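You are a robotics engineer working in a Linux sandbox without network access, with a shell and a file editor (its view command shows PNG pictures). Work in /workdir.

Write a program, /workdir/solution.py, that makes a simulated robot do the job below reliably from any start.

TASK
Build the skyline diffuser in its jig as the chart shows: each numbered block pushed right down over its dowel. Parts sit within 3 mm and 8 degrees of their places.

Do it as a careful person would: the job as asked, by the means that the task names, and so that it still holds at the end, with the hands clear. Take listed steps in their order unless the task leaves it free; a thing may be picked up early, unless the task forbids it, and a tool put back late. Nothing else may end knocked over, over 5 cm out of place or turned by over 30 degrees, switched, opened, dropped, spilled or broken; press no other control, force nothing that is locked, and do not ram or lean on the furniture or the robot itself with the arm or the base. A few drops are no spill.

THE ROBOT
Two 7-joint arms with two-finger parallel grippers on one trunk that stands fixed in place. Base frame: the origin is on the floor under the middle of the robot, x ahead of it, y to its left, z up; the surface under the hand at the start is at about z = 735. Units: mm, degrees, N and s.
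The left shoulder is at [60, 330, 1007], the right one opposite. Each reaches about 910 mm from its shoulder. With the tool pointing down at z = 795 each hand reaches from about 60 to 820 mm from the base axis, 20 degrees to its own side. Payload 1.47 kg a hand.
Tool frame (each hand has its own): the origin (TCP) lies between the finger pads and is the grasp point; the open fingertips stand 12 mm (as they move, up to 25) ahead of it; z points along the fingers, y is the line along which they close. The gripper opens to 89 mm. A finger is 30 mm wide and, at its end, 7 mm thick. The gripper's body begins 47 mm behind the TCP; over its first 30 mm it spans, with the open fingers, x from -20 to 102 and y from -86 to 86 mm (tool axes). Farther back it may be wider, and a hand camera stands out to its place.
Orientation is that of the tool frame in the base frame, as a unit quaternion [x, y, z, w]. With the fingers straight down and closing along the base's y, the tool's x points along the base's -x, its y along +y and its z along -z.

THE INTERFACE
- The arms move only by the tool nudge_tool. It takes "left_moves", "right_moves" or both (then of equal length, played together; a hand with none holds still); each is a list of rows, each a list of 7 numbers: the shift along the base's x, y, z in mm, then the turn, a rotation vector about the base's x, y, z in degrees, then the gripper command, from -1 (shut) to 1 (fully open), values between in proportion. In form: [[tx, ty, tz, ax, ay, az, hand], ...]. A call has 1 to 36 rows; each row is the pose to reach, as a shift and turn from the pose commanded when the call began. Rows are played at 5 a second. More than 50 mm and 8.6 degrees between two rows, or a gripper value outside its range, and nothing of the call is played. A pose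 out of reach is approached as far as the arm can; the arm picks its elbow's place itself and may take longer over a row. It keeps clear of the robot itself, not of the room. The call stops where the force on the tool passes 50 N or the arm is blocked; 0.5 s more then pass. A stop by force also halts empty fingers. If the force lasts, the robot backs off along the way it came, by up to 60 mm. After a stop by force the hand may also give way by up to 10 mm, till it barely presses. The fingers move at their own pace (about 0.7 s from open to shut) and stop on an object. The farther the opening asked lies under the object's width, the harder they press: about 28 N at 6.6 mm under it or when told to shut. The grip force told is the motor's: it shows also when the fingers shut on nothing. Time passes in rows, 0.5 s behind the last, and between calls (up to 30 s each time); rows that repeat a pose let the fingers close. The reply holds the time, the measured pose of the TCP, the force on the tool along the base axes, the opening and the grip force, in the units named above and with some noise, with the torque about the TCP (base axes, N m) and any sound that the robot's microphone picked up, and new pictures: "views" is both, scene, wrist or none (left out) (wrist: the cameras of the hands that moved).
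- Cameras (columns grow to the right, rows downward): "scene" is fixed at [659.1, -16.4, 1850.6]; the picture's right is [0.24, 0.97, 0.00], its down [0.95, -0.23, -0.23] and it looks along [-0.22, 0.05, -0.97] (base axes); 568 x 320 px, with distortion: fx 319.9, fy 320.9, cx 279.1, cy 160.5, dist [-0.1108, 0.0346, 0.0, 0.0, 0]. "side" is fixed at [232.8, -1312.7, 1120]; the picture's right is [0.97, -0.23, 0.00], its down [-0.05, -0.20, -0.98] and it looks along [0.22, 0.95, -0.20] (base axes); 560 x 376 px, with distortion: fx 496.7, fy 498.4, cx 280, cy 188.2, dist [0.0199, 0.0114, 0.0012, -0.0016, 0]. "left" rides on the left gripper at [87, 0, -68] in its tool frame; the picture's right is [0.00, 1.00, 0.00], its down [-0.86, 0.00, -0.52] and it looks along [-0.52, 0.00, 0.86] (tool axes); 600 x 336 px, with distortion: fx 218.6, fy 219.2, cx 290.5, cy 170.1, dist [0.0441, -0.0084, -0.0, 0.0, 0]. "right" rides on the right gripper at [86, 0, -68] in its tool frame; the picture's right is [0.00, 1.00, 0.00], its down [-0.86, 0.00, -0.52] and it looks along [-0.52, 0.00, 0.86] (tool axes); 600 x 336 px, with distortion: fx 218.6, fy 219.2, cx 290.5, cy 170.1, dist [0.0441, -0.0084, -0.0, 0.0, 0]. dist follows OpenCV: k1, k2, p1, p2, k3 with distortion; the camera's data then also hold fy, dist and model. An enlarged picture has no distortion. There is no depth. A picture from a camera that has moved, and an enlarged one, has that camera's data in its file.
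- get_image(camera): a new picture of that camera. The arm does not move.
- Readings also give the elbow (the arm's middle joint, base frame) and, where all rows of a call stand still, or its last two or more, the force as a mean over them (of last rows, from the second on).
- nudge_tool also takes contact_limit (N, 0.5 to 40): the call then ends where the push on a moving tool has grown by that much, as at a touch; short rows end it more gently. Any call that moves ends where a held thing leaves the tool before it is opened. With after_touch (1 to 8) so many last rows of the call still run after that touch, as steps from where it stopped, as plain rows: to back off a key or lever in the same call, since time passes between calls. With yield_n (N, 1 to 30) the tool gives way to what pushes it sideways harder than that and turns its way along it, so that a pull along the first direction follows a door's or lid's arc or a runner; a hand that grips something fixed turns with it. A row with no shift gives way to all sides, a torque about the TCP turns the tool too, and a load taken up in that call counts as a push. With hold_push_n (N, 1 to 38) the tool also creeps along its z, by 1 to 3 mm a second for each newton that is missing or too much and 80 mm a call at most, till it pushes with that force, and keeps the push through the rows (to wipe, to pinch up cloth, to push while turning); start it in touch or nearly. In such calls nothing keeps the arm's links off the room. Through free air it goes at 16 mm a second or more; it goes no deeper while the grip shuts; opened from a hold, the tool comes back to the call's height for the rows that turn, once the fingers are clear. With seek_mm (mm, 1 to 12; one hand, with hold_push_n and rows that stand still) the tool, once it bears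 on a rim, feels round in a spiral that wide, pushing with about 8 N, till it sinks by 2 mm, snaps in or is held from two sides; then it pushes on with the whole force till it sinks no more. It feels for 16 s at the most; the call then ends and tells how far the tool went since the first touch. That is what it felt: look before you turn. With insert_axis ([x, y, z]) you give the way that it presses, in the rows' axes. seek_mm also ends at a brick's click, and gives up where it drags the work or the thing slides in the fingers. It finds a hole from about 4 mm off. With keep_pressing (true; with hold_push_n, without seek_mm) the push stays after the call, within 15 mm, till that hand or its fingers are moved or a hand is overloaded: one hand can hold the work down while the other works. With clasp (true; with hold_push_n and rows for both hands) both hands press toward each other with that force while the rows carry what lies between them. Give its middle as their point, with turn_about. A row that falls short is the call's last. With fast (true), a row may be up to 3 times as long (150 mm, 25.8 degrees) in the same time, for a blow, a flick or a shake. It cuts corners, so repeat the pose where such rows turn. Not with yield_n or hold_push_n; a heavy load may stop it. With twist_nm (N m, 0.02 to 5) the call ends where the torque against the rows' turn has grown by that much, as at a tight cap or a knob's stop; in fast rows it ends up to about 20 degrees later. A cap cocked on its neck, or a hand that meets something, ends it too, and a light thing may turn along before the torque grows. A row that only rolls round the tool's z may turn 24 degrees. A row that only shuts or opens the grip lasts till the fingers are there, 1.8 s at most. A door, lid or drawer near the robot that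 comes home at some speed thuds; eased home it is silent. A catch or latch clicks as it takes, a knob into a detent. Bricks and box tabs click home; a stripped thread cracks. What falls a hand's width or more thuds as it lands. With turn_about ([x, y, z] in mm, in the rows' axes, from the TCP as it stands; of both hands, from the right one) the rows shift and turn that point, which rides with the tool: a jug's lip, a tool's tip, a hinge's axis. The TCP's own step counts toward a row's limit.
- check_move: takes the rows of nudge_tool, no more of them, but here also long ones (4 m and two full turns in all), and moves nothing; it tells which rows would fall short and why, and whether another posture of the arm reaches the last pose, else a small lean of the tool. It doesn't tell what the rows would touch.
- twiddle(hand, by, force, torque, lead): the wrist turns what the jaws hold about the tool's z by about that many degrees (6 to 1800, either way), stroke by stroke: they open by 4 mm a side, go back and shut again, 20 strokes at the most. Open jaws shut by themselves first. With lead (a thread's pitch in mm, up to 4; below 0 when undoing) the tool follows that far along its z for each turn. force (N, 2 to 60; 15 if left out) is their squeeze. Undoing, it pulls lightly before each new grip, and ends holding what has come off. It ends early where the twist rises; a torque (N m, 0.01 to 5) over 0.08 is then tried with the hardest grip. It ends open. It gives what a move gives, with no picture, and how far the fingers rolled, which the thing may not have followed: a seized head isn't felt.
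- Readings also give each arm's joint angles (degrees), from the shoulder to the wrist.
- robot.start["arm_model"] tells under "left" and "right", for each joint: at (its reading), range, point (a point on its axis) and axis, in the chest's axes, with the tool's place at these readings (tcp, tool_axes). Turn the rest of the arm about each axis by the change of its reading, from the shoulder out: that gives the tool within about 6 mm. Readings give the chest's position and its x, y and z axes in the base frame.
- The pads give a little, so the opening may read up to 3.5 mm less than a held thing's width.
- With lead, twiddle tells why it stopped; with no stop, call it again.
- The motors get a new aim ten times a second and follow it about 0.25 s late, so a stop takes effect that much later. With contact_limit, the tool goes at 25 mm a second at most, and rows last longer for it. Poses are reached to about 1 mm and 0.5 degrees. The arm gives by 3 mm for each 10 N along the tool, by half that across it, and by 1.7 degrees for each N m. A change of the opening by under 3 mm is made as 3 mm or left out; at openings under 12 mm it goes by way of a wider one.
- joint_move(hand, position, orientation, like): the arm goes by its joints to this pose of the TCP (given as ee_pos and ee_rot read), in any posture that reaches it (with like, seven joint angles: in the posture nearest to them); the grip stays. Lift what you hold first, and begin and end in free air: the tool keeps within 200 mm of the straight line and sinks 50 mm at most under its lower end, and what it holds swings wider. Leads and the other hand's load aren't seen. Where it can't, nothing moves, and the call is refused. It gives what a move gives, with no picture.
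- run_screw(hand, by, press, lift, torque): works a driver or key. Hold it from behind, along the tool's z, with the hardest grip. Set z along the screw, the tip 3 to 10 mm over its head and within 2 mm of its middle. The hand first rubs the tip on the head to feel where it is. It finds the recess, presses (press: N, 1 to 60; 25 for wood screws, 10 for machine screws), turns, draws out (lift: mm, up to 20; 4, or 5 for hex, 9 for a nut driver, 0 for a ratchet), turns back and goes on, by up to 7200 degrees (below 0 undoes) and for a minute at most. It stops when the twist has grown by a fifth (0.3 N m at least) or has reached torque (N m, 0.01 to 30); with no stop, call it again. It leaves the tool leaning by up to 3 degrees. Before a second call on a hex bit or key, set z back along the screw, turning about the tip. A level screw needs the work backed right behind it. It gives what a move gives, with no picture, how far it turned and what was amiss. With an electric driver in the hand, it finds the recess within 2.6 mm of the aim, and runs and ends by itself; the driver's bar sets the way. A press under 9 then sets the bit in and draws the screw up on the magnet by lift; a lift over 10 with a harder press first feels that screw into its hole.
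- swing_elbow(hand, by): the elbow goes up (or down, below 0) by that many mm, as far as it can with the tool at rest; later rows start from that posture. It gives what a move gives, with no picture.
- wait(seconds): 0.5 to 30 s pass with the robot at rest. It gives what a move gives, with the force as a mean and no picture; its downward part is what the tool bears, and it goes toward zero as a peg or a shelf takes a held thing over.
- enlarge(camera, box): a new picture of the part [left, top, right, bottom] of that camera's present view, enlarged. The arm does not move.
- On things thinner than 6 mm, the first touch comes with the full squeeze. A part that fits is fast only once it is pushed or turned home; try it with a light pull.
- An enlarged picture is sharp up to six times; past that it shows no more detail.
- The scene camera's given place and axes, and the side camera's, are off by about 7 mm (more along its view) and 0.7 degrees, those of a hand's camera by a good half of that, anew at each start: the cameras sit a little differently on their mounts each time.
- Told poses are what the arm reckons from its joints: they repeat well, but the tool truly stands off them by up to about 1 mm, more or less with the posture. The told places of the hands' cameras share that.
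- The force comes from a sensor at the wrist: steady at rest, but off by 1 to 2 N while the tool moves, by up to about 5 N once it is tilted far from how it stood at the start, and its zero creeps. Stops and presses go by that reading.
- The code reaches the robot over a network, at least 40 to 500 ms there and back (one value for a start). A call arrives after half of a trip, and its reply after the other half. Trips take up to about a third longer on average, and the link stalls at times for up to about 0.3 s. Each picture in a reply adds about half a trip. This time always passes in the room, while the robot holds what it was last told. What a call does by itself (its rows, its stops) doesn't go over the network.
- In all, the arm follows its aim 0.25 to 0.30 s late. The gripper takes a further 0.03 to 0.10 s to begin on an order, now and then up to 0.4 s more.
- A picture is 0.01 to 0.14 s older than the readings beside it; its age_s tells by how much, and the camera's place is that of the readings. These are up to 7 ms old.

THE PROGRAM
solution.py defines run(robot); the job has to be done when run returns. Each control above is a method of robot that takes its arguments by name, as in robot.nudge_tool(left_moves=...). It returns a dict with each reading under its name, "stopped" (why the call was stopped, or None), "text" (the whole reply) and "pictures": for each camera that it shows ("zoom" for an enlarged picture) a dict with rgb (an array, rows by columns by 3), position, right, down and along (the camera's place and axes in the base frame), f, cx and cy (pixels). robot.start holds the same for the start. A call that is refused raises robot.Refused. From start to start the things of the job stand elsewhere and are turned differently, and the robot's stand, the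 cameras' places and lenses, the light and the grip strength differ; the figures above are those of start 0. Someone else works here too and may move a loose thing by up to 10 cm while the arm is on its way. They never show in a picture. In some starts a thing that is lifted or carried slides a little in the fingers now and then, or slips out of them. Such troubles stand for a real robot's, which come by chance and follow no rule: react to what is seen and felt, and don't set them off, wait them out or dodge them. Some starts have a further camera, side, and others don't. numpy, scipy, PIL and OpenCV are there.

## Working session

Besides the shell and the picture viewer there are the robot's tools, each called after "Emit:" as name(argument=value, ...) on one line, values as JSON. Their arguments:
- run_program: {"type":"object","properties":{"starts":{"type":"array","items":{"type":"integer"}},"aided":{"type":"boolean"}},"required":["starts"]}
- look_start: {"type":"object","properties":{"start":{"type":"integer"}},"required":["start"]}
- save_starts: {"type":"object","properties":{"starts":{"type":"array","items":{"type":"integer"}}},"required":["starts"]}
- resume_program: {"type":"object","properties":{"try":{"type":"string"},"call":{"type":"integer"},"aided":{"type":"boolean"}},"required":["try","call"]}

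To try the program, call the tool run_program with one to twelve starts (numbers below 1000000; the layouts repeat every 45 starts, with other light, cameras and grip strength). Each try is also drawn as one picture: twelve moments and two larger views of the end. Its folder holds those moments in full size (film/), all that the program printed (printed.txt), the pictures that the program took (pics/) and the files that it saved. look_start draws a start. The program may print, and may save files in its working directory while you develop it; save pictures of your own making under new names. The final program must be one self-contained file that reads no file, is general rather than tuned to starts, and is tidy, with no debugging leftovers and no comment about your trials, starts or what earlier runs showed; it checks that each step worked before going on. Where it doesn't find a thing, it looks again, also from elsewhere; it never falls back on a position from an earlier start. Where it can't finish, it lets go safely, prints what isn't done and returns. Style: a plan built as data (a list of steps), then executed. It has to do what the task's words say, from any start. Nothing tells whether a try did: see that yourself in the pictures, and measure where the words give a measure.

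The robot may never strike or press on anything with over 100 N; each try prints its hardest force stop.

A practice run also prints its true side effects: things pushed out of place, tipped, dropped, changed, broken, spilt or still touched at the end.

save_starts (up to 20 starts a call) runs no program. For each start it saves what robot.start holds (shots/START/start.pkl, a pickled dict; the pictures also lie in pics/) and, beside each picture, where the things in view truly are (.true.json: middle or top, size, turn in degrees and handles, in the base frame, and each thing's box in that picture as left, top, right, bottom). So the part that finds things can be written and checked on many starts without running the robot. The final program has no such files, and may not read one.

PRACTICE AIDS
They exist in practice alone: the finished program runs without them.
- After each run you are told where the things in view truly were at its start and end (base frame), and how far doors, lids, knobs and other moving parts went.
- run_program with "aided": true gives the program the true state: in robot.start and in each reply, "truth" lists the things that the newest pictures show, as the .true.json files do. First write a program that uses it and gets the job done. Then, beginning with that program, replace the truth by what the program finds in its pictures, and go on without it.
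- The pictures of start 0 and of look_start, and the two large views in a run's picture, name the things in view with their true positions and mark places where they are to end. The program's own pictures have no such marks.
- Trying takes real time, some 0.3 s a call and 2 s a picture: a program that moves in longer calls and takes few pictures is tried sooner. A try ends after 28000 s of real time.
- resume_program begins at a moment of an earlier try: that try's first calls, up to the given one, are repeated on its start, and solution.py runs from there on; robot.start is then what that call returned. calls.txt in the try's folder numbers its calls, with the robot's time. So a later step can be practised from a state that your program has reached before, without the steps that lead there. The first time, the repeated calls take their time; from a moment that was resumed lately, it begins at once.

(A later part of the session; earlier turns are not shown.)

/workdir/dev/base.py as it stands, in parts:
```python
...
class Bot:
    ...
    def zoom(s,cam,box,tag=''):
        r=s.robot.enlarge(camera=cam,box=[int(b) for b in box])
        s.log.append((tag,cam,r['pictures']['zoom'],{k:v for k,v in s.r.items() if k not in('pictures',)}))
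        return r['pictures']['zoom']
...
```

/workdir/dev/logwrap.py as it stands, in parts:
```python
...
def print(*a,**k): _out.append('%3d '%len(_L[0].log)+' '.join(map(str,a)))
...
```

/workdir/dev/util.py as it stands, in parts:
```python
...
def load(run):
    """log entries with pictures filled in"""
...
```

Emit:
run_program(starts=[200,201,202,203,204,205,206,207,208,209,210,211])

```text
start 200: the program ran to its end; ended at 703 s after 418 calls; force stops 0; side effects: none; picture: runs/024_start200/film.png
truly, at the start (base frame, mm): birch diffuser block middle [441.0, 212.0, 790.0], turned -107.0 degrees; birch diffuser block middle [613.0, 91.0, 750.0], turned -157.0 degrees; walnut diffuser block middle [421.0, 99.0, 785.0], turned 169.0 degrees; cherry diffuser block middle [442.0, -318.0, 755.0], turned 135.0 degrees; oak diffuser block middle [432.0, -195.0, 780.0], turned 160.0 degrees; oak diffuser block middle [519.0, -417.0, 760.0], turned 173.0 degrees; oak diffuser block middle [601.0, 249.0, 800.0], turned 5.0 degrees; walnut diffuser block middle [631.0, 159.0, 805.0], turned -100.0 degrees; cherry diffuser block middle [694.0, 68.0, 795.0], turned -111.0 degrees; birch diffuser block middle [536.0, -253.0, 770.0], turned -161.0 degrees; walnut diffuser block middle [666.0, -285.0, 765.0], turned -119.0 degrees; cherry diffuser block middle [653.0, -449.0, 775.0], turned -139.0 degrees; diffuser board middle [605.0, -70.0, 747.0], turned -90.0 degrees
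truly, at the end (base frame, mm): birch diffuser block middle [657.0, -7.0, 802.0], turned -89.0 degrees; birch diffuser block middle [575.0, -7.0, 762.0], turned -180.0 degrees; walnut diffuser block middle [575.0, -132.0, 797.0], turned -179.0 degrees; cherry diffuser block middle [616.0, -48.0, 767.0], turned 91.0 degrees; oak diffuser block middle [658.0, -132.0, 792.0], turned -179.0 degrees; oak diffuser block middle [616.0, -7.0, 772.0], turned -179.0 degrees; oak diffuser block middle [616.0, -132.0, 812.0], turned 0.0 degrees; walnut diffuser block middle [575.0, -90.0, 817.0], turned -90.0 degrees; cherry diffuser block middle [616.0, -90.0, 807.0], turned -90.0 degrees; birch diffuser block middle [575.0, -48.0, 782.0], turned -179.0 degrees; walnut diffuser block middle [658.0, -90.0, 777.0], turned -89.0 degrees; cherry diffuser block middle [658.0, -48.0, 787.0], turned -179.0 degrees
truly, parts that move: brown spares box inner wall turns from 90 (shut) to 0 (open) degrees: -0 at the start, -0 to -0 on the way, -0 at the end; brown spares box right front ear turns from 90 (shut) to 0 (open) degrees: -0 at the start, -0 to -0 on the way, -0 at the end; brown spares box wall top turns from 90 (shut) to 0 (open) degrees: -0 at the start, -0 to -0 on the way, -0 at the end
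Block 4: stopped in row 5 (right hand): the held thing left the tool; the commanded pose is now the measured one
Block 6: stopped in row 5 (right hand): the held thing left the tool; the commanded pose is now the measured one
Block 6: stopped in row 17 (right hand): the held thing left the tool; the commanded pose is now the measured one

start 201: the program ran to its end; ended at 471 s after 275 calls; force stops 0; side effects: none; picture: runs/024_start201/film.png
truly, at the start (base frame, mm): birch diffuser block middle [548.0, 429.0, 790.0], turned -159.0 degrees; birch diffuser block middle [440.0, 280.0, 750.0], turned -102.0 degrees; walnut diffuser block middle [437.0, 200.0, 785.0], turned 51.0 degrees; cherry diffuser block middle [487.0, -150.0, 755.0], turned 162.0 degrees; oak diffuser block middle [509.0, -251.0, 780.0], turned 152.0 degrees; oak diffuser block middle [467.0, -340.0, 760.0], turned -138.0 degrees; oak diffuser block middle [668.0, 453.0, 800.0], turned 97.0 degrees; walnut diffuser block middle [640.0, 304.0, 805.0], turned 111.0 degrees; cherry diffuser block middle [628.0, 188.0, 795.0], turned -102.0 degrees; birch diffuser block middle [624.0, -132.0, 770.0], turned -21.0 degrees; walnut diffuser block middle [623.0, -235.0, 765.0], turned -97.0 degrees; cherry diffuser block middle [685.0, -215.0, 775.0], turned -77.0 degrees; diffuser board middle [605.0, 30.0, 747.0], turned -90.0 degrees
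truly, at the end (base frame, mm): birch diffuser block middle [658.0, 93.0, 802.0], turned -179.0 degrees; birch diffuser block middle [574.0, 93.0, 762.0], turned -179.0 degrees; walnut diffuser block middle [575.0, -31.0, 797.0], turned 91.0 degrees; cherry diffuser block middle [616.0, 51.0, 767.0], turned -179.0 degrees; oak diffuser block middle [658.0, -32.0, 792.0], turned -180.0 degrees; oak diffuser block middle [616.0, 93.0, 772.0], turned -89.0 degrees; oak diffuser block middle [616.0, -31.0, 812.0], turned 91.0 degrees; walnut diffuser block middle [574.0, 10.0, 817.0], turned 91.0 degrees; cherry diffuser block middle [616.0, 10.0, 807.0], turned -89.0 degrees; birch diffuser block middle [574.0, 52.0, 782.0], turned 1.0 degrees; walnut diffuser block middle [658.0, 10.0, 777.0], turned -90.0 degrees; cherry diffuser block middle [658.0, 52.0, 787.0], turned 1.0 degrees; binding post pack middle [540.0, -605.0, 746.0], turned -86.0 degrees
truly, parts that move: brown spares box inner wall turns from 90 (shut) to 0 (open) degrees: -0 at the start, -0 to -0 on the way, -0 at the end

start 202: the program ran to its end; ended at 434 s after 275 calls; force stops 0; side effects: none; picture: runs/024_start202/film.png
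truly, at the start (base frame, mm): birch diffuser block middle [567.0, 367.0, 790.0], turned -152.0 degrees; birch diffuser block middle [587.0, 262.0, 750.0], turned -108.0 degrees; walnut diffuser block middle [493.0, 69.0, 785.0], turned 142.0 degrees; cherry diffuser block middle [722.0, -174.0, 755.0], turned -86.0 degrees; oak diffuser block middle [512.0, -249.0, 780.0], turned -67.0 degrees; oak diffuser block middle [586.0, -319.0, 760.0], turned 129.0 degrees; oak diffuser block middle [719.0, 376.0, 800.0], turned 95.0 degrees; walnut diffuser block middle [790.0, 239.0, 805.0], turned -118.0 degrees; cherry diffuser block middle [792.0, 123.0, 795.0], turned 71.0 degrees; birch diffuser block middle [515.0, -164.0, 770.0], turned 57.0 degrees; walnut diffuser block middle [619.0, -236.0, 765.0], turned 71.0 degrees; cherry diffuser block middle [720.0, -403.0, 775.0], turned -83.0 degrees; diffuser board middle [655.0, -20.0, 747.0], turned -90.0 degrees
truly, at the end (base frame, mm): birch diffuser block middle [708.0, 43.0, 802.0], turned -180.0 degrees; birch diffuser block middle [625.0, 43.0, 762.0], turned -90.0 degrees; walnut diffuser block middle [624.0, -82.0, 797.0], turned -180.0 degrees; cherry diffuser block middle [666.0, 2.0, 767.0], turned -90.0 degrees; oak diffuser block middle [708.0, -81.0, 792.0], turned -89.0 degrees; oak diffuser block middle [666.0, 43.0, 772.0], turned -180.0 degrees; oak diffuser block middle [666.0, -82.0, 812.0], turned 0.0 degrees; walnut diffuser block middle [624.0, -41.0, 817.0], turned -90.0 degrees; cherry diffuser block middle [666.0, -41.0, 807.0], turned 90.0 degrees; birch diffuser block middle [624.0, 1.0, 782.0], turned 90.0 degrees; walnut diffuser block middle [708.0, -40.0, 777.0], turned 91.0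 degrees; cherry diffuser block middle [708.0, 2.0, 787.0], turned 1.0 degrees
truly, parts that move: brown spares box inner wall turns from 90 (shut) to 0 (open) degrees: -0 at the start, -0 to -0 on the way, -0 at the end

start 203: the program ran to its end; ended at 444 s after 277 calls; force stops 0; side effects: none; picture: runs/024_start203/film.png
truly, at the start (base frame, mm): birch diffuser block middle [509.0, 208.0, 790.0], turned -163.0 degrees; birch diffuser block middle [396.0, 123.0, 750.0], turned -87.0 degrees; walnut diffuser block middle [428.0, -51.0, 785.0], turned -81.0 degrees; cherry diffuser block middle [384.0, -290.0, 755.0], turned -56.0 degrees; oak diffuser block middle [487.0, -287.0, 780.0], turned -88.0 degrees; oak diffuser block middle [461.0, -481.0, 760.0], turned -11.0 degrees; oak diffuser block middle [613.0, 295.0, 800.0], turned 156.0 degrees; walnut diffuser block middle [564.0, 85.0, 805.0], turned -67.0 degrees; cherry diffuser block middle [679.0, 156.0, 795.0], turned -19.0 degrees; birch diffuser block middle [620.0, -291.0, 770.0], turned -74.0 degrees; walnut diffuser block middle [550.0, -385.0, 765.0], turned -148.0 degrees; cherry diffuser block middle [572.0, -488.0, 775.0], turned 77.0 degrees; diffuser board middle [555.0, -120.0, 747.0], turned -90.0 degrees; diffuser chart middle [813.0, -333.0, 868.0], turned -91.0 degrees
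truly, at the end (base frame, mm): birch diffuser block middle [608.0, -57.0, 802.0], turned 180.0 degrees; birch diffuser block middle [525.0, -58.0, 762.0], turned -90.0 degrees; walnut diffuser block middle [525.0, -182.0, 797.0], turned -90.0 degrees; cherry diffuser block middle [566.0, -99.0, 767.0], turned -90.0 degrees; oak diffuser block middle [608.0, -182.0, 792.0], turned -90.0 degrees; oak diffuser block middle [566.0, -57.0, 772.0], turned 0.0 degrees; oak diffuser block middle [566.0, -182.0, 812.0], turned 90.0 degrees; walnut diffuser block middle [524.0, -141.0, 817.0], turned -90.0 degrees; cherry diffuser block middle [566.0, -141.0, 807.0], turned 0.0 degrees; birch diffuser block middle [525.0, -99.0, 782.0], turned -90.0 degrees; walnut diffuser block middle [608.0, -141.0, 777.0], turned -180.0 degrees; cherry diffuser block middle [608.0, -99.0, 787.0], turned 90.0 degrees

start 204: the program ran to its end; ended at 454 s after 272 calls; force stops 0; side effects: none; picture: runs/024_start204/film.png
truly, at the start (base frame, mm): birch diffuser block middle [448.0, 327.0, 790.0], turned 177.0 degrees; birch diffuser block middle [459.0, 119.0, 750.0], turned -69.0 degrees; walnut diffuser block middle [598.0, 141.0, 785.0], turned -132.0 degrees; cherry diffuser block middle [500.0, -242.0, 755.0], turned 82.0 degrees; oak diffuser block middle [417.0, -265.0, 780.0], turned 172.0 degrees; oak diffuser block middle [577.0, -245.0, 760.0], turned -80.0 degrees; oak diffuser block middle [642.0, 240.0, 800.0], turned 65.0 degrees; walnut diffuser block middle [554.0, 249.0, 805.0], turned -1.0 degrees; cherry diffuser block middle [684.0, 120.0, 795.0], turned -52.0 degrees; birch diffuser block middle [600.0, -154.0, 770.0],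 turned -3.0 degrees; walnut diffuser block middle [549.0, -324.0, 765.0], turned 146.0 degrees; cherry diffuser block middle [604.0, -433.0, 775.0], turned -2.0 degrees; diffuser board middle [555.0, -20.0, 747.0], turned -90.0 degrees; diffuser chart middle [797.0, -291.0, 868.0], turned -98.0 degrees
truly, at the end (base frame, mm): birch diffuser block middle [607.0, 42.0, 802.0], turned -180.0 degrees; birch diffuser block middle [523.0, 42.0, 762.0], turned -89.0 degrees; walnut diffuser block middle [524.0, -83.0, 797.0], turned -88.0 degrees; cherry diffuser block middle [565.0, 0.0, 767.0], turned 92.0 degrees; oak diffuser block middle [608.0, -83.0, 792.0], turned -179.0 degrees; oak diffuser block middle [565.0, 42.0, 772.0], turned -89.0 degrees; oak diffuser block middle [566.0, -83.0, 812.0], turned 1.0 degrees; walnut diffuser block middle [524.0, -42.0, 817.0], turned 0.0 degrees; cherry diffuser block middle [566.0, -41.0, 807.0], turned -89.0 degrees; birch diffuser block middle [524.0, 0.0, 782.0], turned 1.0 degrees; walnut diffuser block middle [607.0, -41.0, 777.0], turned -179.0 degrees; cherry diffuser block middle [607.0, 1.0, 787.0], turned 1.0 degrees; binding post pack middle [490.0, -655.0, 746.0], turned -86.0 degrees
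truly, parts that move: brown spares box inner wall turns from 90 (shut) to 0 (open) degrees: -0 at the start, -0 to -0 on the way, -0 at the end

start 205: the program ran to its end; ended at 440 s after 274 calls; force stops 0; side effects: none; picture: runs/024_start205/film.png
truly, at the start (base frame, mm): birch diffuser block middle [448.0, 156.0, 790.0], turned -103.0 degrees; birch diffuser block middle [486.0, 75.0, 750.0], turned 70.0 degrees; walnut diffuser block middle [409.0, 9.0, 785.0], turned -83.0 degrees; cherry diffuser block middle [431.0, -185.0, 755.0], turned -103.0 degrees; oak diffuser block middle [530.0, -413.0, 780.0], turned 97.0 degrees; oak diffuser block middle [499.0, -526.0, 760.0], turned -78.0 degrees; oak diffuser block middle [653.0, 209.0, 800.0], turned 85.0 degrees; walnut diffuser block middle [575.0, 64.0, 805.0], turned -52.0 degrees; cherry diffuser block middle [679.0, 4.0, 795.0], turned 169.0 degrees; birch diffuser block middle [555.0, -261.0, 770.0], turned -118.0 degrees; walnut diffuser block middle [630.0, -308.0, 765.0], turned 33.0 degrees; cherry diffuser block middle [587.0, -545.0, 775.0], turned -131.0 degrees; leaflet middle [841.0, 120.0, 868.0], turned 90.0 degrees; diffuser board middle [555.0, -120.0, 747.0], turned -90.0 degrees
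truly, at the end (base frame, mm): birch diffuser block middle [606.0, -57.0, 802.0], turned -89.0 degrees; birch diffuser block middle [523.0, -58.0, 762.0], turned 91.0 degrees; walnut diffuser block middle [525.0, -183.0, 797.0], turned -90.0 degrees; cherry diffuser block middle [566.0, -100.0, 767.0], turned -90.0 degrees; oak diffuser block middle [608.0, -183.0, 792.0], turned -179.0 degrees; oak diffuser block middle [565.0, -58.0, 772.0], turned 1.0 degrees; oak diffuser block middle [566.0, -183.0, 812.0], turned 90.0 degrees; walnut diffuser block middle [524.0, -142.0, 817.0], turned -90.0 degrees; cherry diffuser block middle [565.0, -141.0, 807.0], turned 180.0 degrees; birch diffuser block middle [524.0, -99.0, 782.0], turned -89.0 degrees; walnut diffuser block middle [608.0, -140.0, 777.0], turned 1.0 degrees; cherry diffuser block middle [607.0, -99.0, 787.0], turned -89.0 degrees
truly, parts that move: brown spares box inner wall turns from 90 (shut) to 0 (open) degrees: -0 at the start, -0 to -0 on the way, -0 at the end

start 206: the program ran to its end; ended at 413 s after 260 calls; force stops 0; side effects: none; picture: runs/024_start206/film.png
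truly, at the start (base frame, mm): birch diffuser block middle [633.0, 383.0, 790.0], turned -111.0 degrees; birch diffuser block middle [515.0, 251.0, 750.0], turned -63.0 degrees; walnut diffuser block middle [621.0, 130.0, 785.0], turned -31.0 degrees; cherry diffuser block middle [528.0, -156.0, 755.0], turned -153.0 degrees; oak diffuser block middle [605.0, -264.0, 780.0], turned 137.0 degrees; oak diffuser block middle [554.0, -353.0, 760.0], turned -82.0 degrees; oak diffuser block middle [698.0, 300.0, 800.0], turned 135.0 degrees; walnut diffuser block middle [713.0, 119.0, 805.0], turned -77.0 degrees; cherry diffuser block middle [770.0, 240.0, 795.0], turned -99.0 degrees; birch diffuser block middle [721.0, -178.0, 770.0], turned 86.0 degrees; walnut diffuser block middle [734.0, -259.0, 765.0], turned -92.0 degrees; cherry diffuser block middle [725.0, -335.0, 775.0], turned 168.0 degrees; diffuser board middle [655.0, -20.0, 747.0], turned -90.0 degrees; diffuser chart middle [889.0, -288.0, 868.0], turned -93.0 degrees
truly, at the end (base frame, mm): birch diffuser block middle [708.0, 43.0, 802.0], turned -180.0 degrees; birch diffuser block middle [624.0, 43.0, 762.0], turned -90.0 degrees; walnut diffuser block middle [624.0, -82.0, 797.0], turned 1.0 degrees; cherry diffuser block middle [666.0, 1.0, 767.0], turned -179.0 degrees; oak diffuser block middle [708.0, -82.0, 792.0], turned -179.0 degrees; oak diffuser block middle [666.0, 42.0, 772.0], turned -90.0 degrees; oak diffuser block middle [666.0, -82.0, 812.0], turned 90.0 degrees; walnut diffuser block middle [624.0, -41.0, 817.0], turned -89.0 degrees; cherry diffuser block middle [666.0, -41.0, 807.0], turned -90.0 degrees; birch diffuser block middle [624.0, 1.0, 782.0], turned 91.0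 degrees; walnut diffuser block middle [707.0, -40.0, 777.0], turned -180.0 degrees; cherry diffuser block middle [708.0, 1.0, 787.0], turned -90.0 degrees

start 207: the program ran to its end; ended at 525 s after 316 calls; force stops 0; side effects: none; picture: runs/024_start207/film.png
truly, at the start (base frame, mm): birch diffuser block middle [530.0, 320.0, 790.0], turned -66.0 degrees; birch diffuser block middle [635.0, 262.0, 750.0], turned -89.0 degrees; walnut diffuser block middle [598.0, 166.0, 785.0], turned -80.0 degrees; cherry diffuser block middle [629.0, -176.0, 755.0], turned 179.0 degrees; oak diffuser block middle [530.0, -167.0, 780.0], turned -122.0 degrees; oak diffuser block middle [750.0, -382.0, 760.0], turned -56.0 degrees; oak diffuser block middle [744.0, 318.0, 800.0], turned -69.0 degrees; walnut diffuser block middle [720.0, 148.0, 805.0], turned -94.0 degrees; cherry diffuser block middle [837.0, 74.0, 795.0], turned -13.0 degrees; birch diffuser block middle [766.0, -196.0, 770.0], turned 52.0 degrees; walnut diffuser block middle [804.0, -297.0, 765.0], turned -125.0 degrees; cherry diffuser block middle [660.0, -296.0, 775.0], turned 84.0 degrees; binding post pack middle [640.0, -655.0, 746.0], turned -86.0 degrees; brown spares box right front ear middle [568.0, -826.0, 736.0], turned to -0.0 degrees (shut 90.0, open 0.0); brown spares box inner wall middle [685.0, -769.0, 736.0], turned to -0.0 degrees (shut 90.0, open 0.0); brown spares box wall top middle [685.0, -797.0, 736.0], turned to -0.0 degrees (shut 90.0, open 0.0)
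truly, at the end (base frame, mm): birch diffuser block middle [758.0, 43.0, 802.0], turned 0.0 degrees; birch diffuser block middle [675.0, 43.0, 762.0], turned 0.0 degrees; walnut diffuser block middle [675.0, -82.0, 797.0], turned -90.0 degrees; cherry diffuser block middle [716.0, 2.0, 767.0], turned 91.0 degrees; oak diffuser block middle [758.0, -81.0, 792.0], turned -89.0 degrees; oak diffuser block middle [716.0, 43.0, 772.0], turned 1.0 degrees; oak diffuser block middle [716.0, -82.0, 812.0], turned -90.0 degrees; walnut diffuser block middle [674.0, -41.0, 817.0], turned -90.0 degrees; cherry diffuser block middle [716.0, -41.0, 807.0], turned 0.0 degrees; birch diffuser block middle [675.0, 2.0, 782.0], turned 1.0 degrees; walnut diffuser block middle [758.0, -40.0, 777.0], turned -89.0 degrees; cherry diffuser block middle [758.0, 2.0, 787.0], turned 90.0 degrees
truly, parts that move: brown spares box right front ear turns from 90 (shut) to 0 (open) degrees: -0 at the start, -0 to -0 on the way, -0 at the end; brown spares box inner wall turns from 90 (shut) to 0 (open) degrees: -0 at the start, -0 to -0 on the way, -0 at the end; brown spares box wall top turns from 90 (shut) to 0 (open) degrees: -0 at the start, -0 to -0 on the way, -0 at the end
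Block 5: stopped in row 5 (right hand): the held thing left the tool; the commanded pose is now the measured one

start 208: the program ran to its end; ended at 483 s after 273 calls; force stops 0; side effects: none; picture: runs/024_start208/film.png
truly, at the start (base frame, mm): birch diffuser block middle [414.0, 321.0, 790.0], turned -118.0 degrees; birch diffuser block middle [445.0, 237.0, 750.0], turned -124.0 degrees; walnut diffuser block middle [424.0, 133.0, 785.0], turned 30.0 degrees; cherry diffuser block middle [417.0, -86.0, 755.0], turned -11.0 degrees; oak diffuser block middle [548.0, -148.0, 780.0], turned -104.0 degrees; oak diffuser block middle [387.0, -379.0, 760.0], turned 38.0 degrees; oak diffuser block middle [606.0, 360.0, 800.0], turned 137.0 degrees; walnut diffuser block middle [528.0, 313.0, 805.0], turned -92.0 degrees; cherry diffuser block middle [640.0, 227.0, 795.0], turned -57.0 degrees; birch diffuser block middle [637.0, -144.0, 770.0], turned 62.0 degrees; walnut diffuser block middle [564.0, -254.0, 765.0], turned -88.0 degrees; cherry diffuser block middle [442.0, -292.0, 775.0], turned -128.0 degrees; diffuser board middle [555.0, 30.0, 747.0], turned -90.0 degrees; diffuser chart middle [797.0, -180.0, 868.0], turned -92.0 degrees
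truly, at the end (base frame, mm): birch diffuser block middle [608.0, 93.0, 802.0], turned -180.0 degrees; birch diffuser block middle [525.0, 93.0, 762.0], turned -90.0 degrees; walnut diffuser block middle [524.0, -32.0, 797.0], turned 0.0 degrees; cherry diffuser block middle [566.0, 51.0, 767.0], turned 0.0 degrees; oak diffuser block middle [608.0, -32.0, 792.0], turned -90.0 degrees; oak diffuser block middle [566.0, 93.0, 772.0], turned 0.0 degrees; oak diffuser block middle [566.0, -32.0, 812.0], turned 90.0 degrees; walnut diffuser block middle [524.0, 9.0, 817.0], turned -90.0 degrees; cherry diffuser block middle [566.0, 9.0, 807.0], turned -90.0 degrees; birch diffuser block middle [524.0, 52.0, 782.0], turned 91.0 degrees; walnut diffuser block middle [608.0, 10.0, 777.0], turned -90.0 degrees; cherry diffuser block middle [607.0, 51.0, 787.0], turned -90.0 degrees; binding post pack middle [490.0, -605.0, 746.0], turned -86.0 degrees
truly, parts that move: brown spares box inner wall turns from 90 (shut) to 0 (open) degrees: -0 at the start, -0 to -0 on the way, -0 at the end; brown spares box right front ear turns from 90 (shut) to 0 (open) degrees: -0 at the start, -0 to -0 on the way, -0 at the end

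start 209: the program ran to its end; ended at 450 s after 299 calls; force stops 0; side effects: none; picture: runs/024_start209/film.png
truly, at the start (base frame, mm): birch diffuser block middle [527.0, 342.0, 790.0], turned -123.0 degrees; birch diffuser block middle [468.0, 233.0, 750.0], turned 105.0 degrees; walnut diffuser block middle [418.0, 89.0, 785.0], turned 84.0 degrees; cherry diffuser block middle [534.0, -193.0, 755.0], turned 13.0 degrees; oak diffuser block middle [383.0, -164.0, 780.0], turned 54.0 degrees; oak diffuser block middle [530.0, -448.0, 760.0], turned -177.0 degrees; oak diffuser block middle [682.0, 313.0, 800.0], turned 9.0 degrees; walnut diffuser block middle [548.0, 182.0, 805.0], turned 171.0 degrees; cherry diffuser block middle [645.0, 160.0, 795.0], turned 71.0 degrees; birch diffuser block middle [630.0, -204.0, 770.0], turned -106.0 degrees; walnut diffuser block middle [577.0, -271.0, 765.0], turned -62.0 degrees; cherry diffuser block middle [452.0, -332.0, 775.0], turned -61.0 degrees; diffuser board middle [555.0, -20.0, 747.0], turned -90.0 degrees
truly, at the end (base frame, mm): birch diffuser block middle [608.0, 42.0, 802.0], turned -180.0 degrees; birch diffuser block middle [525.0, 42.0, 762.0], turned 90.0 degrees; walnut diffuser block middle [524.0, -82.0, 797.0], turned 90.0 degrees; cherry diffuser block middle [566.0, 1.0, 767.0], turned 0.0 degrees; oak diffuser block middle [608.0, -83.0, 792.0], turned 90.0 degrees; oak diffuser block middle [566.0, 43.0, 772.0], turned 0.0 degrees; oak diffuser block middle [566.0, -82.0, 812.0], turned 0.0 degrees; walnut diffuser block middle [525.0, -41.0, 817.0], turned 180.0 degrees; cherry diffuser block middle [566.0, -41.0, 807.0], turned 90.0 degrees;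 birch diffuser block middle [525.0, 1.0, 782.0], turned -90.0 degrees; walnut diffuser block middle [608.0, -40.0, 777.0], turned -90.0 degrees; cherry diffuser block middle [608.0, 1.0, 787.0], turned 0.0 degrees; binding post pack middle [490.0, -655.0, 746.0], turned -86.0 degrees
truly, parts that move: brown spares box inner wall turns from 90 (shut) to 0 (open) degrees: -0 at the start, -0 to -0 on the way, -0 at the end; brown spares box wall top turns from 90 (shut) to 0 (open) degrees: -0 at the start, -0 to -0 on the way, -0 at the end

start 210: the program ran to its end; ended at 507 s after 286 calls; force stops 0; side effects: none; picture: runs/024_start210/film.png
truly, at the start (base frame, mm): birch diffuser block middle [438.0, 323.0, 790.0], turned 178.0 degrees; birch diffuser block middle [405.0, 201.0, 750.0], turned 115.0 degrees; walnut diffuser block middle [363.0, 132.0, 785.0], turned -173.0 degrees; cherry diffuser block middle [471.0, -190.0, 755.0], turned 168.0 degrees; oak diffuser block middle [374.0, -187.0, 780.0], turned 65.0 degrees; oak diffuser block middle [357.0, -334.0, 760.0], turned -95.0 degrees; oak diffuser block middle [639.0, 342.0, 800.0], turned -9.0 degrees; walnut diffuser block middle [510.0, 147.0, 805.0], turned -62.0 degrees; cherry diffuser block middle [633.0, 53.0, 795.0], turned 125.0 degrees; birch diffuser block middle [588.0, -160.0, 770.0], turned -145.0 degrees; walnut diffuser block middle [506.0, -276.0, 765.0], turned 119.0 degrees; cherry diffuser block middle [630.0, -351.0, 775.0], turned -79.0 degrees; diffuser board middle [505.0, -20.0, 747.0], turned -90.0 degrees; diffuser chart middle [795.0, -238.0, 868.0], turned -84.0 degrees; leaflet middle [791.0, 220.0, 868.0], turned 90.0 degrees
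truly, at the end (base frame, mm): birch diffuser block middle [557.0, 43.0, 802.0], turned 180.0 degrees; birch diffuser block middle [474.0, 43.0, 762.0], turned 91.0 degrees; walnut diffuser block middle [474.0, -82.0, 797.0], turned -179.0 degrees; cherry diffuser block middle [515.0, 1.0, 767.0], turned 180.0 degrees; oak diffuser block middle [557.0, -82.0, 792.0], turned 90.0 degrees; oak diffuser block middle [515.0, 43.0, 772.0], turned -179.0 degrees; oak diffuser block middle [515.0, -82.0, 812.0], turned 0.0 degrees; walnut diffuser block middle [474.0, -41.0, 817.0], turned -90.0 degrees; cherry diffuser block middle [516.0, -40.0, 807.0], turned 90.0 degrees; birch diffuser block middle [474.0, 1.0, 782.0], turned -179.0 degrees; walnut diffuser block middle [557.0, -40.0, 777.0], turned 90.0 degrees; cherry diffuser block middle [557.0, 1.0, 787.0], turned -89.0 degrees; binding post pack middle [440.0, -655.0, 746.0], turned -86.0 degrees
truly, parts that move: brown spares box inner wall turns from 90 (shut) to 0 (open) degrees: -0 at the start, -0 to -0 on the way, -0 at the end

start 211: the program ran to its end; ended at 480 s after 295 calls; force stops 0; side effects: none; picture: runs/024_start211/film.png
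truly, at the start (base frame, mm): birch diffuser block middle [440.0, 335.0, 790.0], turned 10.0 degrees; birch diffuser block middle [427.0, 252.0, 750.0], turned -65.0 degrees; walnut diffuser block middle [380.0, 180.0, 785.0], turned 42.0 degrees; cherry diffuser block middle [410.0, -128.0, 755.0], turned 23.0 degrees; oak diffuser block middle [456.0, -205.0, 780.0], turned -146.0 degrees; oak diffuser block middle [433.0, -326.0, 760.0], turned -155.0 degrees; oak diffuser block middle [617.0, 295.0, 800.0], turned -51.0 degrees; walnut diffuser block middle [527.0, 131.0, 805.0], turned -96.0 degrees; cherry diffuser block middle [627.0, 121.0, 795.0], turned 41.0 degrees; birch diffuser block middle [600.0, -178.0, 770.0], turned -92.0 degrees; walnut diffuser block middle [576.0, -250.0, 765.0], turned -96.0 degrees; cherry diffuser block middle [509.0, -342.0, 775.0], turned -2.0 degrees; diffuser board middle [555.0, -20.0, 747.0], turned -90.0 degrees; diffuser chart middle [828.0, -241.0, 868.0], turned -78.0 degrees
truly, at the end (base frame, mm): birch diffuser block middle [608.0, 43.0, 802.0], turned 0.0 degrees; birch diffuser block middle [524.0, 43.0, 762.0], turned 91.0 degrees; walnut diffuser block middle [524.0, -82.0, 797.0], turned 0.0 degrees; cherry diffuser block middle [566.0, 2.0, 767.0], turned -89.0 degrees; oak diffuser block middle [608.0, -82.0, 792.0], turned -89.0 degrees; oak diffuser block middle [566.0, 43.0, 772.0], turned -179.0 degrees; oak diffuser block middle [566.0, -81.0, 812.0], turned -90.0 degrees; walnut diffuser block middle [524.0, -40.0, 817.0], turned -90.0 degrees; cherry diffuser block middle [566.0, -40.0, 807.0], turned 0.0 degrees; birch diffuser block middle [524.0, 2.0, 782.0], turned -89.0 degrees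; walnut diffuser block middle [608.0, -40.0, 777.0], turned -89.0 degrees; cherry diffuser block middle [608.0, 2.0, 787.0], turned 1.0 degrees; binding post pack middle [490.0, -655.0, 746.0], turned -86.0 degrees
truly, parts that move: brown spares box inner wall turns from 90 (shut) to 0 (open) degrees: -0 at the start, -0 to -0 on the way, -0 at the end
```

```bash
cd /workdir; cp solution.py tmp/clean_v24.py; cp -r src tmp/src_v24; ls start0 start0/pics shots | head -40; ls shots/0/pics 2>/dev/null; python3 - <<'EOF'
import json,glob
f=sorted(glob.glob('shots/*/pics/*scene.true.json'))[0]
d=json.load(open(f))
print(f); print(json.dumps(d)[:2500])
EOF
ls runs/024_start200 runs/024_start200/pics | head -40
```

```text
shots:
0
1
10
11
12
13
14
15
16
17
18
19
2
20
21
22
23
24
25
26
27
28
29
3
30
31
32
33
34
35
36
37
38
39
4
40
41
42
43
000_left.json
000_left.png
000_left.true.json
000_right.json
000_right.png
000_right.true.json
000_scene.json
000_scene.png
000_scene.true.json
000_side.json
000_side.png
000_side.true.json
shots/0/pics/000_scene.true.json
{"time_s": 0.0, "things": [{"name": "birch diffuser block", "centre": [476.0, 369.0, 790.0], "size": [40.0, 40.0, 110.0], "yaw": -6.0, "tilt": 0, "foot_top_z": [735.0, 845.0], "box": [366, 139, 388, 160]}, {"name": "birch diffuser block", "centre": [471.0, 213.0, 750.0], "size": [40.0, 40.0, 30.0], "yaw": 107.0, "tilt": 0, "foot_top_z": [735.0, 765.0], "box": [324, 153, 339, 170]}, {"name": "walnut diffuser block", "centre": [382.0, 168.0, 785.0], "size": [40.0, 40.0, 100.0], "yaw": -100.0, "tilt": 0, "foot_top_z": [735.0, 835.0], "box": [307, 128, 322, 148]}, {"name": "cherry diffuser block", "centre": [331.0, -96.0, 755.0], "size": [40.0, 40.0, 40.0], "yaw": 148.0, "tilt": 0, "foot_top_z": [735.0, 775.0], "box":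 [232, 136, 245, 152]}, {"name": "oak diffuser block", "centre": [400.0, -269.0, 780.0], "size": [40.0, 40.0, 90.0], "yaw": -81.0, "tilt": 0, "foot_top_z": [735.0, 825.0], "box": [182, 165, 203, 183]}, {"name": "oak diffuser block", "centre": [423.0, -439.0, 760.0], "size": [40.0, 40.0, 50.0], "yaw": 97.0, "tilt": 0, "foot_top_z": [735.0, 785.0], "box": [140, 184, 158, 200]}, {"name": "oak diffuser block", "centre": [559.0, 405.0, 800.0], "size": [40.0, 40.0, 130.0], "yaw": -110.0, "tilt": 0, "foot_top_z": [735.0, 865.0], "box": [383, 160, 408, 179]}, {"name": "walnut diffuser block", "centre": [548.0, 265.0, 805.0], "size": [40.0, 40.0, 140.0], "yaw": 161.0, "tilt": 0, "foot_top_z": [735.0, 875.0], "box": [345, 166, 367, 186]}, {"name": "cherry diffuser block", "centre": [548.0, 127.0, 795.0], "size": [40.0, 40.0, 120.0], "yaw": -21.0, "tilt": 0, "foot_top_z": [735.0, 855.0], "box": [308, 177, 324, 195]}, {"name": "birch diffuser block", "centre": [492.0, -203.0, 770.0], "size": [40.0, 40.0, 70.0], "yaw": 145.0, "tilt": 0, "foot_top_z": [735.0, 805.0], "box": [208, 186, 227, 203]}, {"name": "walnut diffuser block", "centre": [532.0, -321.0, 765.0], "size": [40.0, 40.0, 60.0], "yaw": -53.0, "tilt": 0, "foot_top_z": [735.0, 795.0], "box": [176, 205, 197, 223]}, {"name": "cherry diffuser block", "centre": [463.0, -329.0, 775.0], "size": [40.0, 40.0, 80.0], "yaw": -90.0, "tilt": 0, "foot_top_z": [735.0, 815.0], "box": [169, 187, 189, 203]}, {"name": "diffuser board", "centre": [505.0, -20.0, 747.0], "size": [190.0, 166.0, 24.0], "yaw": -90.0, "tilt": 0, "foot_top_z": [735.0, 759.0], "box": [239, 158, 302, 217]}, {"name": "diffuser chart", "centre": [755.0, -270.0, 868.0], "size": [420.0, 193.0, 265.0], "yaw": -82.0, "tilt": 0, "foot_top_z": [735.0, 1
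runs/024_start200:
calls.txt
film
film.png
pics
printed.txt
solution.py

runs/024_start200/pics:
000_left.json
000_left.png
000_right.json
000_right.png
000_scene.json
000_scene.png
000_side.json
000_side.png
009_zoom.json
009_zoom.png
013_zoom.json
013_zoom.png
017_zoom.json
017_zoom.png
021_zoom.json
021_zoom.png
025_zoom.json
025_zoom.png
029_zoom.json
029_zoom.png
036_zoom.json
036_zoom.png
039_zoom.json
039_zoom.png
043_zoom.json
043_zoom.png
047_zoom.json
047_zoom.png
051_zoom.json
051_zoom.png
055_zoom.json
```

View /workdir/runs/024_start200/film.png

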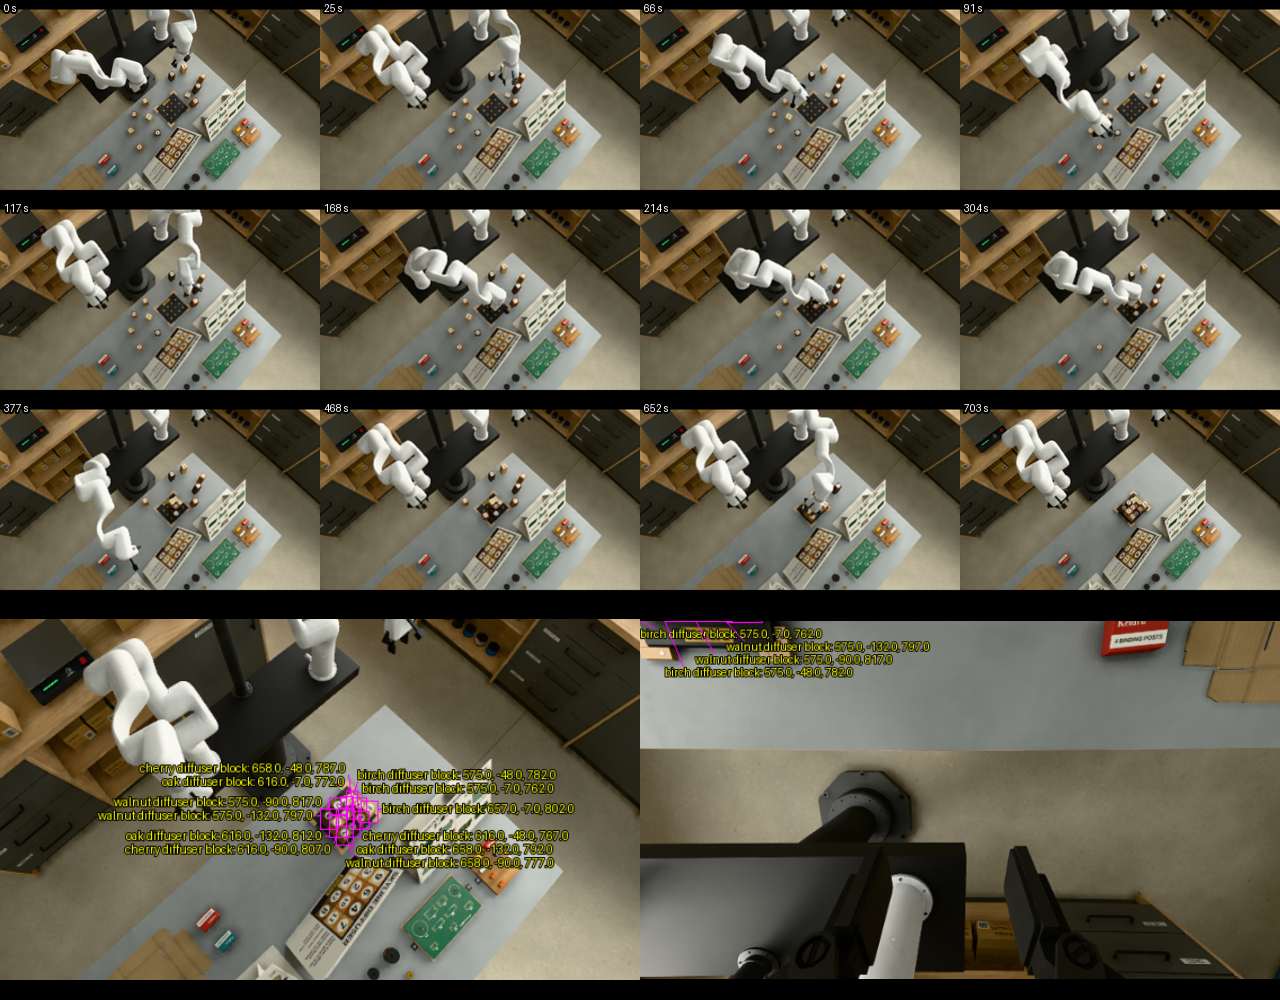

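```bash
cd /workdir; python3 - <<'EOF'
import json
d=json.load(open('shots/0/pics/000_scene.true.json'))
print([k for k in d]); print(json.dumps({k:v for k,v in d.items() if k!='things'})[:2000]); print([ (t['name'],[k for k in t if k not in ('name','centre','size','yaw','tilt','foot_top_z','box')]) for t in d['things']])
EOF
ls /workdir /workdir/tmp | head -120; grep -n "enlarge" runs/024_start200/calls.txt | head -20
```

```text
['time_s', 'things']
{"time_s": 0.0}
[('birch diffuser block', []), ('birch diffuser block', []), ('walnut diffuser block', []), ('cherry diffuser block', []), ('oak diffuser block', []), ('oak diffuser block', []), ('oak diffuser block', []), ('walnut diffuser block', []), ('cherry diffuser block', []), ('birch diffuser block', []), ('walnut diffuser block', []), ('cherry diffuser block', []), ('diffuser board', []), ('diffuser chart', [])]
/workdir:
__pycache__
dev
pics
runs
shots
solution.py
src
start0
tmp

/workdir/tmp:
D.pkl
a.png
all.py
b.png
ba.py
base015.py
c.py
clean_v24.py
f1.py
f2.py
f3.py
f4.py
f5.py
f6.py
falls.json
fiteval.pkl
g.py
g2.py
glyph.pkl
k.py
mont.py
o0.txt
o1.txt
ov.py
prof
rb1.out
rb2.out
rooms.out
rooms.txt
rp0.txt
sheet.py
src_v19
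src_v22
src_v24
t1.py
t10.py
t11.py
t12.py
t13.py
t14.py
t15.py
t16.py
t17.py
t18.py
t19.py
t2.py
t3.py
t4.py
t5.py
t6.py
t7.py
t8.py
t9.py
7:7 17.8 s enlarge
10:10 22.3 s enlarge
13:13 25.1 s enlarge
16:16 31.5 s enlarge
19:19 37.5 s enlarge
22:22 43.2 s enlarge
27:27 56.9 s enlarge
30:30 59.9 s enlarge
33:33 66.3 s enlarge
36:36 72.4 s enlarge
39:39 78.0 s enlarge
42:42 85.6 s enlarge
45:45 88.4 s enlarge
48:48 91.2 s enlarge
52:52 97.2 s enlarge
55:55 99.8 s enlarge
59:59 106.7 s enlarge
63:63 115.2 s enlarge
64:64 115.8 s enlarge
67:67 119.8 s enlarge
```

```bash
cd /workdir; ls runs/024_start200/pics/*.png | sed -n 14,22p; python3 - <<'EOF'
import glob,cv2,numpy as np
fs=sorted(glob.glob('runs/024_start200/pics/*zoom.png'))[11:15]
print(fs)
ims=[cv2.imread(f) for f in fs]
print([i.shape for i in ims])
EOF
```

```text
runs/024_start200/pics/047_zoom.png
runs/024_start200/pics/051_zoom.png
runs/024_start200/pics/055_zoom.png
runs/024_start200/pics/058_zoom.png
runs/024_start200/pics/062_zoom.png
runs/024_start200/pics/067_zoom.png
runs/024_start200/pics/070_zoom.png
runs/024_start200/pics/075_zoom.png
runs/024_start200/pics/080_zoom.png
['runs/024_start200/pics/055_zoom.png', 'runs/024_start200/pics/058_zoom.png', 'runs/024_start200/pics/062_zoom.png', 'runs/024_start200/pics/067_zoom.png']
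[(332, 600, 3), (332, 600, 3), (332, 600, 3), (332, 600, 3)]
```

View /workdir/runs/024_start200/pics/055_zoom.png

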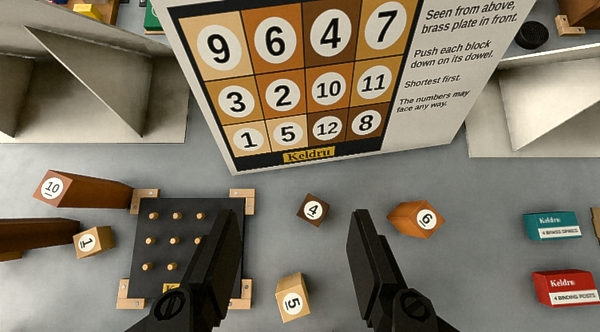

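```bash
cd /workdir; cat dev/replan.py dev/plot.py dev/offline.py dev/util.py; tail -32 runs/023_start120/out.txt | cut -c1-200
```

```text
"""planner on a saved room: replan.py fallen.pkl ..."""
import sys;sys.path.insert(0,'dev')
from offline import *
_start=pickle.load(open('shots/0/start.pkl','rb'))
def room_of(f):
    d=pickle.load(open(f,'rb'));r=R();r.start=_start
    arms=[Arm(r,h) for h in HANDS]
    for a in arms: a.joints=np.zeros(7)
    old=d['room'];chart=old['chart']@inverse(box((-150, 275), (-170, 175), (-10, 0)))
    room=Room(old['board'],chart);room.blocks=dict(d['after']);room.seated=set(old['seated']);room.spots=old['spots']
    n=min(set(NUMBERS)-room.seated);seat=room.board@frame(DOWELS[ORDER.index(n)]+UP*height_of(n)/2)
    return room,arms,n,seat
_M=[]
next_move.__globals__['print']=lambda *a:_M.append(a[-1])
def solve(room,arms,last,seat=None):
    out=[];t0=time.time();n=None;room=room.changed({});room.seated=set(room.seated)
    for k in range(16):
        w=set(range(1,last+1))-room.seated
        if not w: break
        n=n or min(w);seat=room.board@frame(DOWELS[ORDER.index(n)]+UP*height_of(n)/2);_M.clear()
        m=next_move(room,arms,n,seat)
        if _M: out.append('[%d%s%s]'%(_M[0][0],'d'*_M[0][1],'u'*_M[0][2]))
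        if not m: out.append('FAIL');break
        out.append(f'{"DRAG" if m.dragged else ""}{m.number}{m.arm.side[0]}/{m.cost:.0f}>{m.goal[:2,3].round()}{m.goal[:3,2].round(1)}')
        room=room.changed({m.number:m.goal});room.seated.discard(m.number)
        if m.number==n and length(m.goal[:3,3]-seat[:3,3])<1: room.seated.add(n)
        if m.number==n and not m.dragged: n=None
    else: out.append('LOOP FAIL')
    return out,time.time()-t0
if __name__=='__main__':
    for f in sys.argv[1:]:
        room,arms,n,seat=room_of(f)
        if room.missing: print(f,'missing',room.missing);continue
        out,t=solve(room,arms,n,seat);print(f[5:],n,f'{t:.0f}s',*out,flush=True)
"""top view of saved rooms"""
import sys;sys.path.insert(0,'dev')
from replan import *
def plot(room,n,extra=()):
    im=np.full((420,700,3),235,np.uint8)
    def px(P): o=apply(inverse(room.board),P);return np.int32(np.column_stack([330-o[:,1]*.75,230-o[:,0]*.75]))
    for b in room.fixed[1:]: cv2.polylines(im,[cv2.convexHull(px(apply(b,CUBE)))],True,(150,150,150))
    for k,p in sorted(room.blocks.items(),key=lambda kp:kp[0]==n):
        h=cv2.convexHull(px(apply(p@block_box(k),CUBE)));cv2.fillConvexPoly(im,h,(255,120,120) if k==n else (200,170,120));cv2.polylines(im,[h],True,(0,0,0))
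        cv2.putText(im,str(k),tuple(px(apply(p,[UP*height_of(k)*.3]))[0]+(-6,4)),0,.4,(0,0,0))
    for s in room.spots: cv2.circle(im,tuple(px(s[None])[0]),1,(0,120,0))
    p=room.blocks[n];cv2.putText(im,f'bx {room.board[0,3]:.0f} z {p[2,3]:.0f} up {p[2,:3].round(2)}',(5,410),0,.5,(0,0,0))
    return im
if __name__=='__main__':
    ims=[]
    for f in sys.argv[1:]:
        if f.isdigit():
            from randboard import case
            s,room,arms,n,seat,pitch=case(int(f))
        else: room,arms,n,seat=room_of(f)
        ims.append(plot(room,n))
    sheet(ims,cols=min(3,len(ims)),size=(630,378),labels=sys.argv[1:])
import sys;sys.path.insert(0,'dev')
from util import *
globals().update(src())
import time
np.set_printoptions(suppress=True,precision=1,linewidth=200)
ORDER=[9,6,4,7,3,2,10,11,1,5,12,8]
def layout(s):
    T={}
    for f in glob.glob(f'shots/{s}/pics/*.true.json'):
        for t in json.load(open(f))['things']:
            T[round((t['size'][2]-20)/10) if 'diffuser block' in t['name'] and 'size' in t else t['name']]=t
    return T
class R: pass
def setup(s):
    T=layout(s);r=R();r.start=pickle.load(open(f'shots/{s}/start.pkl','rb'))
    arms=[Arm(r,h) for h in HANDS]
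    for a in arms: a.joints=np.zeros(7)
    if 'diffuser board' not in T: return None
    b=T['diffuser board'];board=frame(np.add(b['centre'],(10,0,0)))
    c=T.get('diffuser chart',dict(centre=np.add(b['centre'],(230,-230,127)),yaw=-90))
    chart=frame(c['centre'],UP*c['yaw'])@frame((-62,-19,0),(58,0,0))
    room=Room(board,chart)
    for n in NUMBERS:
        if n in T: room.blocks[n]=frame(T[n]['centre'],UP*T[n]['yaw'])
    room.mark_spots()
    for n in NUMBERS: room.blocks.setdefault(n,AWAY)
    return room,arms,board
def desc(m):
    g=m.grip;t=np.degrees(np.arcsin(np.clip(g[2,0],-1,1)));return f'{m.number}{m.arm.side[0]}{t:+.0f}'
if __name__=='__main__':
  for s in map(int,sys.argv[1:]):
    x=setup(s)
    if not x: print(s,'no board');continue
    room,arms,board=x;out=[];t0=time.time()
    for n in NUMBERS:
        if room.blocks[n][2,3]<0: out.append(f'({n}?)')
        seat=board@frame(DOWELS[ORDER.index(n)]+UP*height_of(n)/2)
        for k in range(5):
            if room.blocks[n][2,3]<0: break
            m=next_move(room,arms,n,seat)
            if not m: out.append(f'FAIL{n}');break
            room.blocks[m.number]=m.goal
            done=m.number==n and length(m.goal[:3,3]-seat[:3,3])<1
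            out.append(desc(m)+(f'/{m.cost:.0f}' if done else '>aside'))
            if done: break
        room.blocks[n]=seat;room.seated.add(n)
    print(s,board[:2,3],f'{time.time()-t0:.0f}s',' '.join(out),flush=True)
import sys,glob,pickle,json,os,numpy as np,cv2
def load(run):
    """log entries with pictures filled in"""
    L=pickle.load(open(run+'/log.pkl','rb'))
    files=[f for f in sorted(glob.glob(run+'/pics/*.png')) if not os.path.basename(f).startswith('000_')]
    files.sort(key=lambda f:int(os.path.basename(f).split('_')[0]))
    i=0
    for name,kw,r in L[1:]:
        if isinstance(r,dict):
            for k,p in r['pictures'].items():
                p['file']=files[i];i+=1
    assert i==len(files),(i,len(files))
    return L
def pic(p):
    return dict(p,rgb=cv2.imread(p['file'])[:,:,::-1].copy()) if p.get('rgb') is None else p
def sheet(ims,out='tmp/a.png',cols=3,size=(600,336),labels=None):
    o=[]
    for i,im in enumerate(ims):
        im=cv2.resize(np.ascontiguousarray(im[:,:,::-1]),size,interpolation=cv2.INTER_AREA);cv2.putText(im,str(labels[i] if labels else i),(3,15),0,.5,(0,0,255));o.append(im)
    while len(o)%cols:o.append(o[0]*0)
    cv2.imwrite(out,np.vstack([np.hstack(o[i:i+cols]) for i in range(0,len(o),cols)]))
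def src(*names):
    g={'__name__':'sol'}
    exec(compile(''.join(open(f).read() for f in sorted(glob.glob('/workdir/src/*.py'))),'/workdir/tmp/all.py','exec'),g)
    open('/workdir/tmp/all.py','w').write(''.join(open(f).read() for f in sorted(glob.glob('/workdir/src/*.py'))))
    del g["__name__"]
    return g
if __name__=='__main__':
    L=load(sys.argv[1]);P=[(i,p) for i,(n,k,r) in enumerate(L) if i and isinstance(r,dict) for p in r['pictures'].values()]
    a=int(sys.argv[2]) if len(sys.argv)>2 else 0;b=int(sys.argv[3]) if len(sys.argv)>3 else 999
    P=[x for x in P if a<=x[0]<=b]
    sheet([pic(p)['rgb'] for i,p in P],cols=4,size=(450,252),labels=[i for i,p in P])
361 move 9 left cost 29 lean 30>60 from [643. 202. 755.] [ 0. -1.  0.] to [643. 202. 790.] [0. 0. 1.]
365   as known 0.77 0.00
371   slid [ 0.  -0.2  2.3] -0.1
376 move 9 left cost 1 lean 0>0 from [644. 203. 790.] [0. 0. 1.] to [558.  44. 802.] [0. 0. 1.]
378 unwind left [ 36. -67. -32. 140. -34.  87.  15.]
395   9 is off by [ 0.7  1.9 -0.9] -1.1
395 move 10 left cost 1 lean 0>0 from [478. 304. 795.] [0. 0. 1.] to [517. -40. 807.] [0. 0. 1.]
406 Block 10: TEST DROP at [510.9, 13.3, 1002.0]
441 FALLEN [10]
462   fit 10 [464.5 171.5 753.5] [-0.11  0.99 -0.  ] up [-1.    0.02 -0.  ] shares 0.79 0.00 -0.06
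462   truth 10 [462.0, 172.0, 755.0] yaw -81.0 tilt 90 ERR [ 2.5 -0.5  0. ] lean 90
462 move 10 left cost 19 lean 30>60 from [464. 172. 755.] [-0.1  1.   0. ] to [478. 305. 795.] [0. 0. 1.]
466   as known 0.96 0.00
475 move 10 left cost 1 lean 0>0 from [479. 308. 795.] [0. 0. 1.] to [517. -40. 807.] [0. 0. 1.]
489   again from 7.7
493   10 is off by [ 0.2 -0.7 -0.9] 0.0
493 move 11 left cost 10 lean 0>0 from [641. 341. 800.] [0. 0. 1.] to [517. -82. 812.] [0. 0. 1.]
503 Block 11: stopped in row 5 (left hand): the held thing left the tool; the commanded pose is now the measured one
538 FALLEN [11]
547   fit 11 [735.  394.8 758.9] [0.82 0.58 0.  ] up [1.   0.02 0.  ] shares 0.95 0.00 -0.05
547   truth 11 [732.0, 395.0, 758.0] yaw -77.0 tilt 90 ERR [ 3.  -0.2 -3. ] lean 90
547 Could not seat block 11: no way was found to bring block 11 to its dowel
581 FALLEN [11]
590   fit 11 [735.2 394.7 758.4] [0.82 0.58 0.  ] up [1.   0.02 0.  ] shares 0.95 0.00 -0.05
590   truth 11 [732.0, 395.0, 758.0] yaw -77.0 tilt 90 ERR [ 3.2 -0.3 -3. ] lean 90
590 Could not seat block 11: no way was found to bring block 11 to its dowel
624 FALLEN [11]
633   fit 11 [735.4 395.  758.4] [0.82 0.58 0.01] up [-1.   -0.02  0.01] shares 0.95 0.00 -0.05
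633   truth 11 [732.0, 395.0, 758.0] yaw -77.0 tilt 90 ERR [ 3.4  0.  -3. ] lean 90
633 Could not seat block 11: no way was found to bring block 11 to its dowel
634 Not done: seat block 11, seat block 12, check all blocks, take the hands away
634 cpu 76 s, calls 634, test drops 3
```

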